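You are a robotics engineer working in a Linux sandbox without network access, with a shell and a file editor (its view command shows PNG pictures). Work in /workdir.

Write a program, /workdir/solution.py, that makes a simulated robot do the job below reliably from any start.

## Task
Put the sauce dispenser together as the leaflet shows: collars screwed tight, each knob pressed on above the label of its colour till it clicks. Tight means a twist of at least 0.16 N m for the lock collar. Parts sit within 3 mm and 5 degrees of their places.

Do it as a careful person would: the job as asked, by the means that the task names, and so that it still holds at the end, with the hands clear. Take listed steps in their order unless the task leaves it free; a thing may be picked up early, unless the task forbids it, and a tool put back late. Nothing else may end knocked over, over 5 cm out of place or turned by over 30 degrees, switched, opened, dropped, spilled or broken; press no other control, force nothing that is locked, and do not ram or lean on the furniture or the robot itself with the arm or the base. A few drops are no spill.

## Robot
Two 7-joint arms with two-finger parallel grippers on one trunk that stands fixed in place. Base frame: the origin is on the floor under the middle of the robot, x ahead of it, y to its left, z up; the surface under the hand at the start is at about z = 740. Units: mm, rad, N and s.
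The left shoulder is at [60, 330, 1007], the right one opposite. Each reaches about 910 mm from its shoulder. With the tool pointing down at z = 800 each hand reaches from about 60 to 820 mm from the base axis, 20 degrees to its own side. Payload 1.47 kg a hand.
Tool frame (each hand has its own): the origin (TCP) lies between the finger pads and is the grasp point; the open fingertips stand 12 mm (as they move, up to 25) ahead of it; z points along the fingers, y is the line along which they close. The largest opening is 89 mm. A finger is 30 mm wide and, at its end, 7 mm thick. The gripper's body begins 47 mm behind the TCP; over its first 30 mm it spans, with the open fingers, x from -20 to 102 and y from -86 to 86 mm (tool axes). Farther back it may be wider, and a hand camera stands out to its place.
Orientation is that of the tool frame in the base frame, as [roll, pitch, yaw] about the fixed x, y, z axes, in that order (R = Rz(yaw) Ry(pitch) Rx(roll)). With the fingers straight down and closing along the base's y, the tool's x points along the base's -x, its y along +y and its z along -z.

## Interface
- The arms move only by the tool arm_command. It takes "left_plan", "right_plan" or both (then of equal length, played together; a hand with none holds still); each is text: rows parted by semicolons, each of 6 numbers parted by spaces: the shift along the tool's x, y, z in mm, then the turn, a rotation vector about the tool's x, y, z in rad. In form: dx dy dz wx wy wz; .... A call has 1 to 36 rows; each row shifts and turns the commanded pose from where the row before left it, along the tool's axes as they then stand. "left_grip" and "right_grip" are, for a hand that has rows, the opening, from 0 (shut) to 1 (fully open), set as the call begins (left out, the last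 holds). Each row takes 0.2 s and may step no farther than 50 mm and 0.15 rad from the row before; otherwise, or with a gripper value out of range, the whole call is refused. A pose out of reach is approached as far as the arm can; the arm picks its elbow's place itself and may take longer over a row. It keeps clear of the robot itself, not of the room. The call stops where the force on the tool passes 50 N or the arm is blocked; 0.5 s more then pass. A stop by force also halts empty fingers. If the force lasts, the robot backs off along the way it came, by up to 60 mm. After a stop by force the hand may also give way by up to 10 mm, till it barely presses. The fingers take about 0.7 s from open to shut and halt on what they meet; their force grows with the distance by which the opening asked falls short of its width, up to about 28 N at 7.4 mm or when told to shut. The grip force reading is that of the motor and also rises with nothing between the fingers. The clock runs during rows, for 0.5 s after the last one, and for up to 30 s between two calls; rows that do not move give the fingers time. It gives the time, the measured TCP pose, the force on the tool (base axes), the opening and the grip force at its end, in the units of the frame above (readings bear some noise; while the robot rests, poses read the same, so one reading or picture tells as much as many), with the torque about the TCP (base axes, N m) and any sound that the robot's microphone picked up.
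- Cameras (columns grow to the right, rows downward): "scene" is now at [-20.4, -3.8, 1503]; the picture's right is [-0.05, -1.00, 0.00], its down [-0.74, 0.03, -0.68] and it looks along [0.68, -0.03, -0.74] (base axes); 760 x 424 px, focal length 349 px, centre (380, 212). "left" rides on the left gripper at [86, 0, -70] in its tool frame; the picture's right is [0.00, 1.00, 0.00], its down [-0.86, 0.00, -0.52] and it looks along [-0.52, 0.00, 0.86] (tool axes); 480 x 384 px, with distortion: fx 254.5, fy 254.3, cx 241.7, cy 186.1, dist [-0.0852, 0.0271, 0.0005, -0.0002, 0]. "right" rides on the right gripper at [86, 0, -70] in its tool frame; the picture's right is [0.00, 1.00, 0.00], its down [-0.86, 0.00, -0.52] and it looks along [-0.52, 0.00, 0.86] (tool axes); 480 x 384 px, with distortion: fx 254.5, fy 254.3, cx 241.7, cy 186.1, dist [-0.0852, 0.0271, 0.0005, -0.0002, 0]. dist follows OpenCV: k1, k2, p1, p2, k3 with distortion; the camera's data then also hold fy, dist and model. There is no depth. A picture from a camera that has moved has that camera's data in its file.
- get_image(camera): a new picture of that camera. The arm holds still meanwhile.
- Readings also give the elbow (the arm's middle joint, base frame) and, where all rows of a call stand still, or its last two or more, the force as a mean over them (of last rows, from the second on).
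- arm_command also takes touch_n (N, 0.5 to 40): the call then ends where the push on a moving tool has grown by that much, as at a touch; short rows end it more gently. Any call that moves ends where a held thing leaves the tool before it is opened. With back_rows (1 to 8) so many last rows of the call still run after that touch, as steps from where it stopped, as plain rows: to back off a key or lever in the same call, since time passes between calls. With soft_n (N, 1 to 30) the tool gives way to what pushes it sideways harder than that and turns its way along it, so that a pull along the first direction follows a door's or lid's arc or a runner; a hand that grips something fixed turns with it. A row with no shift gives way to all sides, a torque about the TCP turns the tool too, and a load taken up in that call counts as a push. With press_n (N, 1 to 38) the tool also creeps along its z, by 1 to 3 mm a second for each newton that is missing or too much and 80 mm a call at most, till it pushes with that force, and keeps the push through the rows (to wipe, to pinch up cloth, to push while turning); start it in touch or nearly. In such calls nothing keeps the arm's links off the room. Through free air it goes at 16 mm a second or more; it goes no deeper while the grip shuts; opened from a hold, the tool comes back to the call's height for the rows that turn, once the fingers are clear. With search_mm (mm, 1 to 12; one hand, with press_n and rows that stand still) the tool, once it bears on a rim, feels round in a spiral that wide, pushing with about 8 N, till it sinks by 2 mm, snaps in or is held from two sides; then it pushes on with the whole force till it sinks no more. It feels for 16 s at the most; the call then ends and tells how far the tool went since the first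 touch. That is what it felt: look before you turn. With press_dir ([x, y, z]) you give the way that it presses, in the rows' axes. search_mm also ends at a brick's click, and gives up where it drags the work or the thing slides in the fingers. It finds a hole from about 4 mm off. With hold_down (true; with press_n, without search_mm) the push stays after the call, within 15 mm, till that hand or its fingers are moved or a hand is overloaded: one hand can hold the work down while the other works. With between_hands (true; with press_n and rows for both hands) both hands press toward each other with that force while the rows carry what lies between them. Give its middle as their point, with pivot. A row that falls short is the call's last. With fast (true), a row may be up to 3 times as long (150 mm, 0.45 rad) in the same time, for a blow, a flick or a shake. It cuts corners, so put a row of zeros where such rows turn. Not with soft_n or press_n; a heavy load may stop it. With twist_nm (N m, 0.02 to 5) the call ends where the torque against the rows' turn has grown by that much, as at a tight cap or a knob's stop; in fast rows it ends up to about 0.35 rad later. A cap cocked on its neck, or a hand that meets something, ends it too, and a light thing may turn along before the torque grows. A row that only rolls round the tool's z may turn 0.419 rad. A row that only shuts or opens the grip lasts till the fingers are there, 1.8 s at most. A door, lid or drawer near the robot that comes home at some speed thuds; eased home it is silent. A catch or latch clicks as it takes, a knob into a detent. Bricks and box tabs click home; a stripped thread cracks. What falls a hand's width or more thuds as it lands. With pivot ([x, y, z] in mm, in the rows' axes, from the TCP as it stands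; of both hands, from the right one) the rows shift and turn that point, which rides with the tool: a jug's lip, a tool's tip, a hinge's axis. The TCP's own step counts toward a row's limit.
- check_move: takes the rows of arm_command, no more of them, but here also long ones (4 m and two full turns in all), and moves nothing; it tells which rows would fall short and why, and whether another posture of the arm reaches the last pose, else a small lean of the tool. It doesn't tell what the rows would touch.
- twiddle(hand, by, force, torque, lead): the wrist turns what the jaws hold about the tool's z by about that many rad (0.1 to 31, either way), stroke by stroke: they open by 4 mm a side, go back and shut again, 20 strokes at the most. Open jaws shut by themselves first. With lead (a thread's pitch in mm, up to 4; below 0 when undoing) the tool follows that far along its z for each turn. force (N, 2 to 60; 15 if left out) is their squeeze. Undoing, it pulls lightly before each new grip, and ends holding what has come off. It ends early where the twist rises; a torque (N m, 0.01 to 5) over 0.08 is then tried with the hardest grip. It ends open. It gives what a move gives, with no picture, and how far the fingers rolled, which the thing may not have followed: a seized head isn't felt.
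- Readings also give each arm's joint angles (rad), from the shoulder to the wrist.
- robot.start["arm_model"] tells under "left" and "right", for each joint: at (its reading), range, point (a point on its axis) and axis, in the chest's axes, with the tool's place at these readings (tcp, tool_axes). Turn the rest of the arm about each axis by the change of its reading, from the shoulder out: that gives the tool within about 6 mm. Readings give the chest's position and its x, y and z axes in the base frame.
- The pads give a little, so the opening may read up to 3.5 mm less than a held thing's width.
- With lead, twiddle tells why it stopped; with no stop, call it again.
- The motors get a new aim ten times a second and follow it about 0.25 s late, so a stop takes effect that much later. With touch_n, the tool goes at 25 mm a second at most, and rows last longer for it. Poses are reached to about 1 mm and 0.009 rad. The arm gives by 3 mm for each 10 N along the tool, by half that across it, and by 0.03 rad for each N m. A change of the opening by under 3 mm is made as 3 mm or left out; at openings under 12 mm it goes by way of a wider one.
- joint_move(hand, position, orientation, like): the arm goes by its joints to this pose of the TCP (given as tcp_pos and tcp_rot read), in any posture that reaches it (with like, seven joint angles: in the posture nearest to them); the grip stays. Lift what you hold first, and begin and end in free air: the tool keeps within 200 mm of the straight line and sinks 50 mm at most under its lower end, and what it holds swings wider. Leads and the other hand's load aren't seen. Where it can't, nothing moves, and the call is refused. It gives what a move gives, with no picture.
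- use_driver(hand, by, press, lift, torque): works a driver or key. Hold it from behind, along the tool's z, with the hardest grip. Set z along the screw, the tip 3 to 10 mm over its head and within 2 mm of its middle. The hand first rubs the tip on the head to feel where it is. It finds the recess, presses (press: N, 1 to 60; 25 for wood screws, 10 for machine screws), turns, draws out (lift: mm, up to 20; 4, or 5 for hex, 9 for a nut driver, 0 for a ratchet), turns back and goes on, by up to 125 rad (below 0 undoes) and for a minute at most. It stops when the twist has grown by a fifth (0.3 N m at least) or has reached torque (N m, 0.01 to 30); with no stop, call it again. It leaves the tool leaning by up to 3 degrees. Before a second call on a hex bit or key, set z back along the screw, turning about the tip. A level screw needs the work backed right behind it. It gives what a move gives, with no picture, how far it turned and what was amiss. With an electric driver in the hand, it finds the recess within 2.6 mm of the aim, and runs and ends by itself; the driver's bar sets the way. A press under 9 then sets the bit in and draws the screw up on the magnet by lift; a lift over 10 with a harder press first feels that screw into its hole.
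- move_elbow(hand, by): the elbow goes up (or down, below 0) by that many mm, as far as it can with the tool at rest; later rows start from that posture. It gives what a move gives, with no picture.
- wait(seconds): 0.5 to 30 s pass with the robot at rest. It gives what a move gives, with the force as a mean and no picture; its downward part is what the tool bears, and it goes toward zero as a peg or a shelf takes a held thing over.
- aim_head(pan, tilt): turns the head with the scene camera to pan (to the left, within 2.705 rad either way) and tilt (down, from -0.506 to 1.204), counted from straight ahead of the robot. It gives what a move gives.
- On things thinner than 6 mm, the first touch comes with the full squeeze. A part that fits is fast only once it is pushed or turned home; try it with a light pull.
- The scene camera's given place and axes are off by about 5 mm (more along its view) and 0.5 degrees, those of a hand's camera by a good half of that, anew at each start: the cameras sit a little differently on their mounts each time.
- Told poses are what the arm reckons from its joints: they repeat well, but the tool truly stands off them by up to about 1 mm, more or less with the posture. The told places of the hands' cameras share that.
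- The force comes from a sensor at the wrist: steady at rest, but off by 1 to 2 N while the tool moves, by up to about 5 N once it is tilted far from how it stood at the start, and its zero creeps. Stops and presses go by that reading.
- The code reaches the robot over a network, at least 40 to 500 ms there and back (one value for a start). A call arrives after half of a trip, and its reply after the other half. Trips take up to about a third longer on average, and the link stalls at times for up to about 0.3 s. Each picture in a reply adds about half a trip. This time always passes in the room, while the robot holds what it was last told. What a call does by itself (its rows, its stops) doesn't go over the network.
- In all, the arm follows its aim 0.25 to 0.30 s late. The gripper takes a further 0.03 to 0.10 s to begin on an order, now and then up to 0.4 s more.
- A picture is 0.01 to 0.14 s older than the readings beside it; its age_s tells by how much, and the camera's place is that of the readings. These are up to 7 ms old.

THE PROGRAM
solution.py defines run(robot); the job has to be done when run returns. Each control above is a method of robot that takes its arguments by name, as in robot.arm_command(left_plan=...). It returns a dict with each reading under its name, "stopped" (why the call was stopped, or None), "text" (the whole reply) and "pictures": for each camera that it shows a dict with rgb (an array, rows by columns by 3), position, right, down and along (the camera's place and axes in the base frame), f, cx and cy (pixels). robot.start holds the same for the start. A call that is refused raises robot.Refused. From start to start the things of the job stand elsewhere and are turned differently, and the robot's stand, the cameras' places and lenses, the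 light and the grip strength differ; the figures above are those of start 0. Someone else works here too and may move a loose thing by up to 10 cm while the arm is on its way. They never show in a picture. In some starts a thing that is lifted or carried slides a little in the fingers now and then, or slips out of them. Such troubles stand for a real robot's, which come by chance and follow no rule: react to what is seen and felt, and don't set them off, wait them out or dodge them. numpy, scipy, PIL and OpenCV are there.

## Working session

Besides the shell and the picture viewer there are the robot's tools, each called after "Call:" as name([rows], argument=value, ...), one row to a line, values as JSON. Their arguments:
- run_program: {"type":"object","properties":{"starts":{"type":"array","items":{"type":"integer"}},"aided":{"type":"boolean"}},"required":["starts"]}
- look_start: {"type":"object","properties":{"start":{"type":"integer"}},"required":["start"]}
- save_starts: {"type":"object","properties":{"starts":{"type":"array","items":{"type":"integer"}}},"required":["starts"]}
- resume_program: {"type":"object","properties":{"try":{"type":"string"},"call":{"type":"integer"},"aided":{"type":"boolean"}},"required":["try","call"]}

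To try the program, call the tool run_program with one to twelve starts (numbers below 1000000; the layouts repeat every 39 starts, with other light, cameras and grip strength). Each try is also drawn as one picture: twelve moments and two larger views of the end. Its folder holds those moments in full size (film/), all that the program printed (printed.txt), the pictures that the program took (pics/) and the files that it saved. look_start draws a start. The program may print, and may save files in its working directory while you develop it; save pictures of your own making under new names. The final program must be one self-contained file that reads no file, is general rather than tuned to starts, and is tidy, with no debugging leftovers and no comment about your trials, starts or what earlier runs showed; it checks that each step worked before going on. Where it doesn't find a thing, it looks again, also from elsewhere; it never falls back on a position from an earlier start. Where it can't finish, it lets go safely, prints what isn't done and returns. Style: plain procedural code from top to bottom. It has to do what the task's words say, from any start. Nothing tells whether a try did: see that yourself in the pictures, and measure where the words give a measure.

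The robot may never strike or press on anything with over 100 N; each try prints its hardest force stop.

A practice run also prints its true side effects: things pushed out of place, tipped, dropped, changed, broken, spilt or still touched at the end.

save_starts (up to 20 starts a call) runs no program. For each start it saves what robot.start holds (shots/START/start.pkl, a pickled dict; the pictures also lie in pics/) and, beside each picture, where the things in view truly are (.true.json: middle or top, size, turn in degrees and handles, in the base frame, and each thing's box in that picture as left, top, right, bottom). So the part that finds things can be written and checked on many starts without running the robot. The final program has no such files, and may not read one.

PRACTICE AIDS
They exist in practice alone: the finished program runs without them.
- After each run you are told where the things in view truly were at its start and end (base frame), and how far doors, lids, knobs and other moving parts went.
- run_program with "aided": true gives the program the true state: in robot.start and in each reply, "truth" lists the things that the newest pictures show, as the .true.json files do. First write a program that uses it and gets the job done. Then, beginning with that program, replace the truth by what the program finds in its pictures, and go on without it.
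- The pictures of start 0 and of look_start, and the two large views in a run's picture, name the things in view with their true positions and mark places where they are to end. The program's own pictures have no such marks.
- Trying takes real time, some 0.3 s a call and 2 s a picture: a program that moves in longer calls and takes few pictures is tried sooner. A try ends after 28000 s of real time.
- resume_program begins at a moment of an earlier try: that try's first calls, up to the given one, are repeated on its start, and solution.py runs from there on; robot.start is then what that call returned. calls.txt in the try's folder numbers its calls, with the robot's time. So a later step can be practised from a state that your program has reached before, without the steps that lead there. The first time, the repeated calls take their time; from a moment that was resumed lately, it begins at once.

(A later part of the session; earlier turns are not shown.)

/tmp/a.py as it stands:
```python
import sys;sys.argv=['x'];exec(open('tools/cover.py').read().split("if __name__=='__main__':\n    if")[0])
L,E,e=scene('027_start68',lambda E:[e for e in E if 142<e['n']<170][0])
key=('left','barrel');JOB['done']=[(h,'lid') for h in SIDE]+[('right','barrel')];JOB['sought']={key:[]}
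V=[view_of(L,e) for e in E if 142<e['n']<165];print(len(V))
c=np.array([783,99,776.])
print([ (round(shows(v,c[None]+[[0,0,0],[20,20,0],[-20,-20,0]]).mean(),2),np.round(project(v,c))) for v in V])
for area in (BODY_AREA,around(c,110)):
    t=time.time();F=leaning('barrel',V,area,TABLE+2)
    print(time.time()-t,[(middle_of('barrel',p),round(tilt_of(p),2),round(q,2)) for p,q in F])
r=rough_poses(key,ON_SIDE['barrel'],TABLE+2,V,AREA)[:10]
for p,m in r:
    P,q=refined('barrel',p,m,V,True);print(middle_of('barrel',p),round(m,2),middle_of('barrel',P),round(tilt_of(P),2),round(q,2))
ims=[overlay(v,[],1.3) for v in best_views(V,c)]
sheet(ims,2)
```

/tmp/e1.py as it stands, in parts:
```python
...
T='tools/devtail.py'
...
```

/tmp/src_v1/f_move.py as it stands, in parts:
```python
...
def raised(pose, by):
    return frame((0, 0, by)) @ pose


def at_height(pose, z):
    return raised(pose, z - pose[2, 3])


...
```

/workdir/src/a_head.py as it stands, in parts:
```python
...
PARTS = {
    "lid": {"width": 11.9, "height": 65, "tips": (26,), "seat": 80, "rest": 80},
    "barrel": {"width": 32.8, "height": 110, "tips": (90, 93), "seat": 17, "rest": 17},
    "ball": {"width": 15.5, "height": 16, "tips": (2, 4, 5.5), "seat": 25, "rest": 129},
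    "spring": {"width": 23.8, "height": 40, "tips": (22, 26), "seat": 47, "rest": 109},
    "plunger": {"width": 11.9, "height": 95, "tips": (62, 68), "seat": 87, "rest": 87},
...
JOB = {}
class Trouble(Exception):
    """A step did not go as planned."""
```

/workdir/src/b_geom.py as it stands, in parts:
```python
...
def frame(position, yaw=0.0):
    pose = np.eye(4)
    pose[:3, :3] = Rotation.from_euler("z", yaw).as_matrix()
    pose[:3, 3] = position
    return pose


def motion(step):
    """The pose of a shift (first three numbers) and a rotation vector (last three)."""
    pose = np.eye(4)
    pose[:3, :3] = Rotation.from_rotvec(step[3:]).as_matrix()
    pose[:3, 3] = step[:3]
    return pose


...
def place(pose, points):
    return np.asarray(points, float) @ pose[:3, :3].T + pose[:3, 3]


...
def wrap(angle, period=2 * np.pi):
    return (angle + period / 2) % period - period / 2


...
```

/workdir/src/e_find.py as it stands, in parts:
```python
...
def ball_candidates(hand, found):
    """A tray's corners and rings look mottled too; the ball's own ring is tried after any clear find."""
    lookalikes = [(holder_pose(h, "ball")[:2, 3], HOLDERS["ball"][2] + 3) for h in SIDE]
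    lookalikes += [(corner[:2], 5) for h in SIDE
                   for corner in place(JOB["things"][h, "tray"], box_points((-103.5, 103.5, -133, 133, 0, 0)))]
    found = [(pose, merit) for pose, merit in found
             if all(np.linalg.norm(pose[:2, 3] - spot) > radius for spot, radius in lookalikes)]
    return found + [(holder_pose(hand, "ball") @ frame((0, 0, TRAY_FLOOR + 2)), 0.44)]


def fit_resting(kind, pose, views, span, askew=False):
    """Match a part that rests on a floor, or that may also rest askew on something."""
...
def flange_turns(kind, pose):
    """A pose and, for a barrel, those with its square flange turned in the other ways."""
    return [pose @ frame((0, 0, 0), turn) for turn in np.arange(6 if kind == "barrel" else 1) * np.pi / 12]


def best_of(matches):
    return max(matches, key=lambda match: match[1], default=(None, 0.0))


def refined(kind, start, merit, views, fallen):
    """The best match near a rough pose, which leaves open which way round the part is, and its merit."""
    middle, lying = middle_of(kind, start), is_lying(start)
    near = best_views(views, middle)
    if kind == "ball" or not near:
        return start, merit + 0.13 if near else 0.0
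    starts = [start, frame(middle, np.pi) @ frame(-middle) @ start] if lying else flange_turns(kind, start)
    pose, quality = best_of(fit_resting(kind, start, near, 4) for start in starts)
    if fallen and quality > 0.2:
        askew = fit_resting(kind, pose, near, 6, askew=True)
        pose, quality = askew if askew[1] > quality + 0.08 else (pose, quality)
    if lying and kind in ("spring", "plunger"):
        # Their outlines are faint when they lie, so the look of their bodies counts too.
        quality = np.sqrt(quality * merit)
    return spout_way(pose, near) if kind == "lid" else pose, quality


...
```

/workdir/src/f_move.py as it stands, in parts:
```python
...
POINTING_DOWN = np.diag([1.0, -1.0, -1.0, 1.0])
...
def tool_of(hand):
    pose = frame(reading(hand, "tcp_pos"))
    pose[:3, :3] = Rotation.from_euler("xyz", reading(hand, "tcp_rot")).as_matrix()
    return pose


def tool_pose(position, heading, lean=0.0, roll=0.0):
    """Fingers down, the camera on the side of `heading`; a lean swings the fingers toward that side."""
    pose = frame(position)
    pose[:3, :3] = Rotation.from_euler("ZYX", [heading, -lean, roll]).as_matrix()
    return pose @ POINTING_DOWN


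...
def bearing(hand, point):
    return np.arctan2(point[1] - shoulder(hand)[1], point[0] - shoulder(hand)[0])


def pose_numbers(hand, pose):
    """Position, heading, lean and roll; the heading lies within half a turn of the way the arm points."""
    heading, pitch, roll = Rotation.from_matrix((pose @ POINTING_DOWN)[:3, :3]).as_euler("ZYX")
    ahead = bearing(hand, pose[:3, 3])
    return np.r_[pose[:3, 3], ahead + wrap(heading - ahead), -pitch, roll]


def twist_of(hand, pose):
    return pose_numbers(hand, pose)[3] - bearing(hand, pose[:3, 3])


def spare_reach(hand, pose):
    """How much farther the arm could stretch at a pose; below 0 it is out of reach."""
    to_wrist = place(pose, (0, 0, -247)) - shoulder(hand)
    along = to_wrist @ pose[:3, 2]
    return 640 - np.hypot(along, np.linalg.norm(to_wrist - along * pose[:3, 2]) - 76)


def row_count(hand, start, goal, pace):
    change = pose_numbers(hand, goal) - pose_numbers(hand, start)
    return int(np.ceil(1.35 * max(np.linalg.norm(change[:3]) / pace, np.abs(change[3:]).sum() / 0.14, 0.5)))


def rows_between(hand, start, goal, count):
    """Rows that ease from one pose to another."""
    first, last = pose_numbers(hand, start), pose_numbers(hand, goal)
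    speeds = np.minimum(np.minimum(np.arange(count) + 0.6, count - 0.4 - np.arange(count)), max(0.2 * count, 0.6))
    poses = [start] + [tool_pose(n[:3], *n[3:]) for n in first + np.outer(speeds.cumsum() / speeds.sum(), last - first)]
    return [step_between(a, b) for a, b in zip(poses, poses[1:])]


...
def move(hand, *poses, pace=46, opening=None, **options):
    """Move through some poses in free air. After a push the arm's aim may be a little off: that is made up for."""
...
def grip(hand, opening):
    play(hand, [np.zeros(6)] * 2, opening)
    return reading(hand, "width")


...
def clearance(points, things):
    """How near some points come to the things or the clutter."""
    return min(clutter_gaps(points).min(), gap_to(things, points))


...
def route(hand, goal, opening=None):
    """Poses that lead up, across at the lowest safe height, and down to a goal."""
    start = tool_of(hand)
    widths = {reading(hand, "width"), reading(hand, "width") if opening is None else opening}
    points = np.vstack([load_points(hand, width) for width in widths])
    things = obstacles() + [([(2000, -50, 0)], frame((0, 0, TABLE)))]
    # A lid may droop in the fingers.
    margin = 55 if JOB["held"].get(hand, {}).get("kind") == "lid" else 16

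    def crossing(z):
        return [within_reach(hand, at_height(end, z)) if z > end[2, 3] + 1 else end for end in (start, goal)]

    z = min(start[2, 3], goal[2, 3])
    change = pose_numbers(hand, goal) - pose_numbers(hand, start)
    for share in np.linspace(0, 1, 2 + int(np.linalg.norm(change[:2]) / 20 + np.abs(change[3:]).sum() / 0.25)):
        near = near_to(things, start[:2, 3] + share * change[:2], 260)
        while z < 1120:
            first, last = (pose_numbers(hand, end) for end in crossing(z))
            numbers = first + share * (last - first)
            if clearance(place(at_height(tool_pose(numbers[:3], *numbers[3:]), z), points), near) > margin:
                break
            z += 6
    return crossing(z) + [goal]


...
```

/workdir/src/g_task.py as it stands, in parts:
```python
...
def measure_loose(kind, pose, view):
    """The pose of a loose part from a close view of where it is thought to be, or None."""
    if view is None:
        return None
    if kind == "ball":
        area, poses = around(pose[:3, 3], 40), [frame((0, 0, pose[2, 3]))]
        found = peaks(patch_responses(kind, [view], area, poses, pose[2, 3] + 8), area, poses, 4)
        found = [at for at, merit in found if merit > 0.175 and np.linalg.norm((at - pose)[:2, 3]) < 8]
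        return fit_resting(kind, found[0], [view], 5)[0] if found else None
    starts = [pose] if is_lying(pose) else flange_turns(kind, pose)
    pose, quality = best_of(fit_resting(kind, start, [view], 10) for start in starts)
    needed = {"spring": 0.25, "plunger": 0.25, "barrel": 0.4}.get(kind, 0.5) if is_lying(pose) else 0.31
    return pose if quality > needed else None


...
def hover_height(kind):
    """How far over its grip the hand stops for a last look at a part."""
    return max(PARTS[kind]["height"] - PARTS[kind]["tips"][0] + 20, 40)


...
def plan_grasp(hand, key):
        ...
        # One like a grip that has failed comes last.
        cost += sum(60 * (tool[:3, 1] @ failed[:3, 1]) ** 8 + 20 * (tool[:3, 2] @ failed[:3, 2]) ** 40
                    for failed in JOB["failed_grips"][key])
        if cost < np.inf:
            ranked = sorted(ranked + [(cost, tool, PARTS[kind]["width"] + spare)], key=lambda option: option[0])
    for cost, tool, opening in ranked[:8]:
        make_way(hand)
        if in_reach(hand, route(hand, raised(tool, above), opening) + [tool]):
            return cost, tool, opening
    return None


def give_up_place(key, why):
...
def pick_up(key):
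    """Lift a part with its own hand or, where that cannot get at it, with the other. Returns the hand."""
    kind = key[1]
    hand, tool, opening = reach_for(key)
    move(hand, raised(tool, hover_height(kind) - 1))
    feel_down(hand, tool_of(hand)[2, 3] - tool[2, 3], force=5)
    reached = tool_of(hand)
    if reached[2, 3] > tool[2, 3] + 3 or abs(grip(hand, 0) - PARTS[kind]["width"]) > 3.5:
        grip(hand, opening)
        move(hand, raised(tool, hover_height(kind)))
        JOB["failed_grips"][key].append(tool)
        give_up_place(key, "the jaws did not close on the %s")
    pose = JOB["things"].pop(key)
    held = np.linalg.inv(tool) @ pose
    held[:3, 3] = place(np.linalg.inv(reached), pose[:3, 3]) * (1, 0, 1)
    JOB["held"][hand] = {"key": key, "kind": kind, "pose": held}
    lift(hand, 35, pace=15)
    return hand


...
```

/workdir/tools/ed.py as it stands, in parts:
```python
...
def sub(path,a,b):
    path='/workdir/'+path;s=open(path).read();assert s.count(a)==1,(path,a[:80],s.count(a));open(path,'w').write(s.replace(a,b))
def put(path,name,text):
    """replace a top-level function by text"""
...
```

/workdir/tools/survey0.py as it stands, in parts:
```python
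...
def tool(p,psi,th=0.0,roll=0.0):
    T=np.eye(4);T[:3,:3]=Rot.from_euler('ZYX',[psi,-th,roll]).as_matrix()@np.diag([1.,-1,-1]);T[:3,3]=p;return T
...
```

View /tmp/m.png

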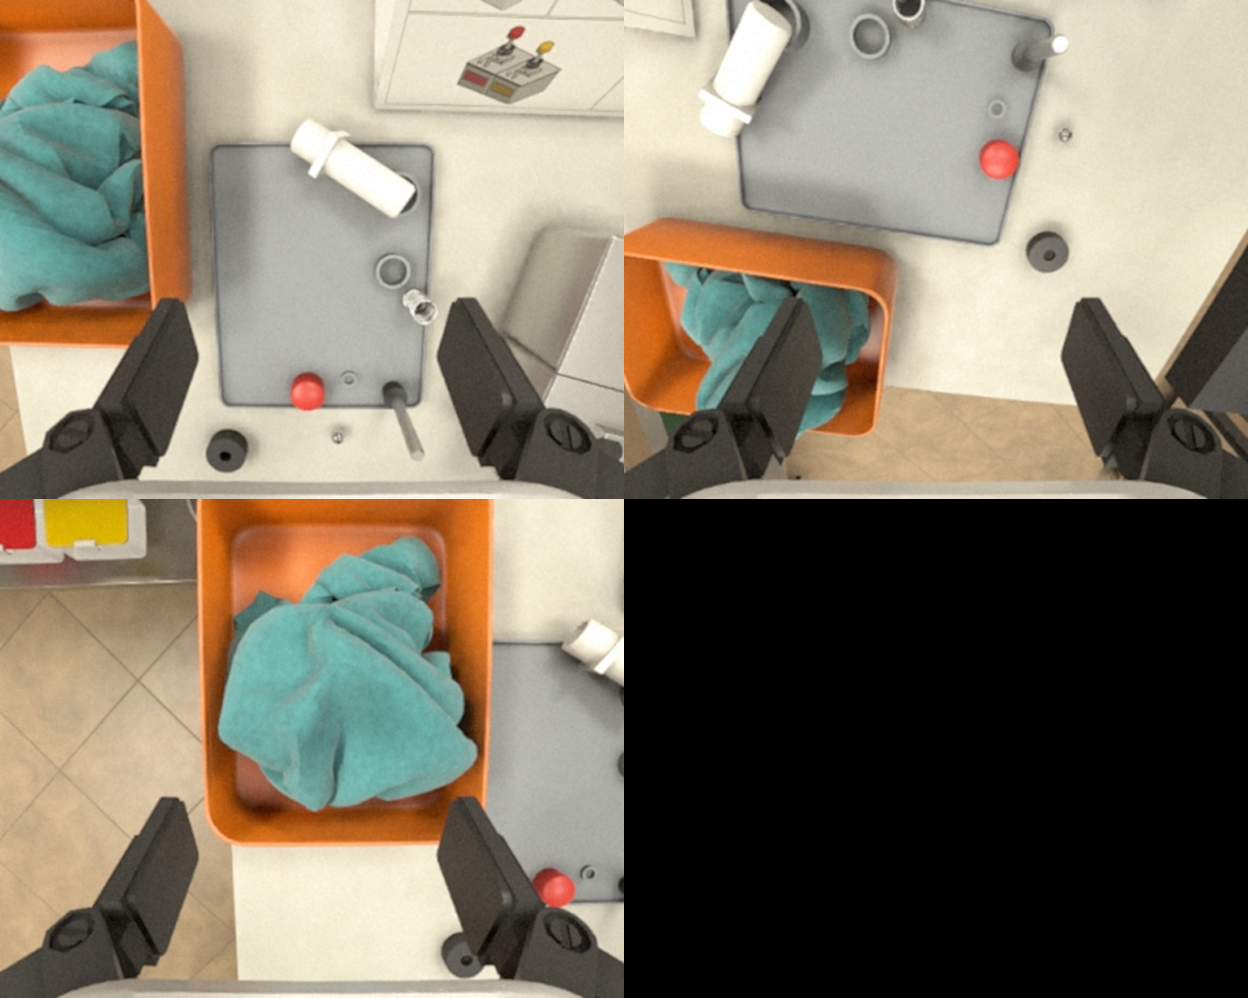

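```bash
cd /workdir; cat tools/ed.py; cat > /tmp/e.py <<'EOF'
exec(open('/workdir/tools/ed.py').read())
sub(E,'''        askew = fit_resting(kind, pose, near, 6, askew=True)
        pose, quality = askew if askew[1] > quality + 0.08 else (pose, quality)
''','''        askew = pose, quality
        for span in (9, 6, 4):
            askew = best_of(fit_resting(kind, start, near, span, askew=True) for start in flange_turns(kind, askew[0]))
        pose, quality = askew if askew[1] > quality + 0.08 else (pose, quality)
''')
sub(E,'''    """A tray's corners and rings look mottled too; the ball's own ring is tried after any clear find."""
''','''    """Spouts and a tray's corners and rings look mottled too; the ball's own ring is tried after any clear find."""
''')
sub(E,'''    found = [(pose, merit) for pose, merit in found
             if all(''','''    lookalikes += [(place(JOB["things"][key], (0, y, 0))[:2], 11) for key in JOB["things"] if key[1] == "lid"
                   for y in (-52, -64, -76, -88)]
    found = [(pose, merit) for pose, merit in found
             if all(''')
sub(G,'''        return fit_resting(kind, found[0], [view], 5)[0] if found else None
''','''        pose, quality = best_of(fit_resting(kind, at, [view], 5) for at in found[:1])
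        return pose if quality > 0.17 else None
''')
sub(A,'"ball": {"width": 15.5','"ball": {"width": 15.9')
put(F,'pose_numbers','''def pose_numbers(hand, pose):
    """Position, heading and slant. The heading lies within half a turn of the way the arm points.

    The slant is a rotation vector in the base frame: when it is blended, a hand that leans outward keeps doing so.
    """
    x, y, z, w = Rotation.from_matrix((pose @ POINTING_DOWN)[:3, :3]).as_quat()
    heading, ahead = 2 * np.arctan2(z, w), bearing(hand, pose[:3, 3])
    slant = Rotation.from_quat([x, y, z, w]) * Rotation.from_euler("z", -heading)
    return np.r_[pose[:3, 3], ahead + wrap(heading - ahead), slant.as_rotvec()[:2]]


def pose_from(numbers):
    return motion(np.r_[numbers[:3], numbers[4:], 0]) @ tool_pose((0, 0, 0), numbers[3])
''')
put(F,'tool_pose','''def tool_pose(position, heading, lean=0.0):
    """Fingers down, the camera on the side of `heading`; a lean swings the fingers toward that side."""
    return frame(position, heading) @ motion([0, 0, 0, 0, -lean, 0]) @ POINTING_DOWN
''')
sub(F,'[tool_pose(n[:3], *n[3:]) for n in first','[pose_from(n) for n in first')
sub(F,'''            numbers = first + share * (last - first)
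            if clearance(place(at_height(tool_pose(numbers[:3], *numbers[3:]), z), points), near) > margin:''','''            if clearance(place(at_height(pose_from(first + share * (last - first)), z), points), near) > margin:''')
sub(G,'''            return cost, tool, opening
    return None
''','''            return cost, tool, opening
    JOB["failed_grips"][key] += [tool for _, tool, _ in ranked[:1]]
    return None
''')
sub(G,'''    reached = tool_of(hand)
    if reached[2, 3] > tool[2, 3] + 3 or abs(grip(hand, 0) - PARTS[kind]["width"]) > 3.5:
        grip(hand, opening)
        move(hand, raised(tool, hover_height(kind)))
        JOB["failed_grips"][key].append(tool)
''','''    reached = tool_of(hand)
    blocked = reached[2, 3] > tool[2, 3] + 3
    if blocked or abs(grip(hand, 0) - PARTS[kind]["width"]) > 3.2:
        grip(hand, opening)
        move(hand, raised(tool, hover_height(kind)))
        JOB["failed_grips"][key].append(tool)
        if blocked and len(JOB["failed_grips"][key]) % 2:
            raise Trouble("the hand met something on its way to the %s" % kind)
''')
EOF
python3 /tmp/e.py; grep -n "tool_pose(.*,.*,.*,.*)" src/*.py | grep -v "^src/f_move.py:3" | cut -c1-160; tools/build.sh; cat tools/build.sh; head -20 tools/dev.py
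```

```text
import re
def sub(path,a,b):
    path='/workdir/'+path;s=open(path).read();assert s.count(a)==1,(path,a[:80],s.count(a));open(path,'w').write(s.replace(a,b))
def put(path,name,text):
    """replace a top-level function by text"""
    path='/workdir/'+path;s=open(path).read()
    m=re.search(r'^def %s\(.*?(?=^\S|\Z)'%name,s,re.S|re.M) if 0 else None
    i=s.index('def %s('%name) if s.startswith('def %s('%name) else s.index('\ndef %s('%name)+1
    m=re.search(r'\n\n\n(?=\S)|\n*\Z',s[i:]);j=i+m.start()
    text=text.strip('\n')
    s=s[:i]+text+s[j:] if text else s[:i]+s[j:].lstrip('\n')
    open(path,'w').write(s.rstrip('\n')+'\n')
A,B,C,D,E,F,G=['src/'+n+'.py' for n in('a_head','b_geom','c_models','d_see','e_find','f_move','g_task')]
src/f_move.py:56:    return motion(np.r_[numbers[:3], numbers[4:], 0]) @ tool_pose((0, 0, 0), numbers[3])
src/g_task.py:204:    holds = [body @ tool_pose((0, y, 84), heading, lean) for lean in (0, 0.2, 0.4, 0.55)
src/g_task.py:265:                           tool_pose((0, 0, height), 0, lean) @ frame((-offset, 0, depth - fingertip(part["width"]))))
src/g_task.py:414:            tool = tool_pose((0, 0, 0), 0, lean)
src/g_task.py:425:        reach = spare_reach(key[0], tool_pose(spot + (0, 0, 150), 0))
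src/g_task.py:440:                tool = tool_pose((0, 0, 0), bearing(hand, spot) + twist, lean)
src/g_task.py:651:        start = tool_pose((axis[0], axis[1], z), bearing(hand, axis) + 2.3)
src/g_task.py:698:    come_down_to(hand, tool_pose(top + (0, 0, fingertip(0) + 7), pose_numbers(hand, tool_of(hand))[3]), 0)
2082 solution.py
#!/bin/sh
cd /workdir; cat src/*.py > solution.py
[ "$1" = final ] || cat tools/devtail.py $2 >> solution.py
python3 -m py_compile solution.py && wc -l solution.py
"""loads the src modules into one namespace, as the final file would"""
import glob,pickle,numpy as np
def build(skip=()):
    return ''.join(open(f).read() for f in sorted(glob.glob('/workdir/src/*.py')) if not any(s in f for s in skip))
exec(compile(build(),'solution','exec'))
np.set_printoptions(precision=2,suppress=True,linewidth=170)
SURVEYS=[0,6,23,19,1,4,10,15,18,21,24,25,29,33,37,38]
def survey_data(s):
    return pickle.load(open(glob.glob(f'/workdir/runs/01[23]_start{s}/survey.pkl')[0],'rb'))
def truth_of(D):
    th={}
    for d in D:
        for t in d['truth'] or []: th[(t['name'],tuple(t['centre']))]=t
    return list(th.values())
KIND={'sauce dispenser':'body','spout lid':'lid','pump barrel':'barrel','valve ball':'ball','pump spring':'spring','pump plunger':'plunger','lock collar':'collar','red pump knob':'knob','yellow pump knob':'knob','first pump tray':'tray','second pump tray':'tray'}
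def true_pose(t):
    k=KIND.get(t['name']);yaw=np.radians(t.get('yaw',0));c=np.array(t['centre'],float);c[2]=t.get('foot_top_z',[0])[0]
    if k=='lid': c[:2]+=14*np.array([-np.sin(yaw),np.cos(yaw)])
    return k,frame(c,yaw)
import cv2
```

```bash
cd /workdir; python3 /tmp/a.py | cut -c1-200 | tail -11; cat > /tmp/b.py <<'EOF'
import sys;sys.argv=['x'];exec(open('/workdir/tools/lg.py').read())
rng=np.random.default_rng(0);worst=0;wl=0
for _ in range(400):
    a,b=[tool_pose(rng.uniform([400,0,800],[800,400,1100]),rng.uniform(-2.5,2.5),rng.uniform(-1.2,1.2))@motion([0,0,0,rng.uniform(-.6,.6),0,0]) for _ in range(2)]
    assert abs(pose_from(pose_numbers('left',a))-a).max()<1e-6
    R=np.array(rows_between('left',a,b,row_count('left',a,b,46)))
    worst=max(worst,np.linalg.norm(R[:,3:],axis=1).max());wl=max(wl,np.linalg.norm(R[:,:3],axis=1).max())
print(worst,wl)
a=tool_pose((773,262,823),-.09,.4);b=tool_pose((821,262,826),2.25,-.38);T=a;o=[]
for r in rows_between('left',a,b,12): T=T@motion(r);o.append(round(spare_reach('left',T)))
print(o)
EOF
python3 /tmp/b.py; timeout 200 python3 tools/fuzz.py 1 100 2>&1 | tail -8
```

```text
7.674672365188599 []
[786.    98.   763.37] 0.76 [783.04  97.96 774.25] 1.75 0.55
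[770.    70.   763.37] 0.58 [769.88  70.27 763.46] 1.52 0.26
[ 572.   -268.    763.37] 0.53 [ 572.82 -266.97  763.12] 1.52 0.15
[778.   208.   763.37] 0.53 [775.52 206.59 763.47] 1.52 0.19
[748.   114.   763.37] 0.5 [747.72 114.26 763.33] 1.52 0.11
[554.    98.   763.37] 0.5 [552.84  95.64 763.41] 1.52 0.18
[744.   208.   763.37] 0.48 [747.21 206.99 763.12] 1.52 0.2
[804.   516.   759.37] 0.48 [801.94 516.21 763.08] 1.49 0.4
[736.    94.   763.37] 0.48 [735.85  93.14 763.27] 1.52 0.15
[548.    24.   763.37] 0.48 [550.31  23.8  762.47] 1.52 0.17
0.12296136737719415 40.459791102836455
[88, 83, 75, 67, 59, 51, 43, 34, 26, 18, 12, 10]
1 14 347 6 []
2 12 463 11 ['Stopped: the knob of the red pump could not be fitted']
3 14 399 10 []
4 14 400 9 []
5 14 365 8 []
```

```bash
cd /workdir; tools/build.sh
```

```text
2082 solution.py
```

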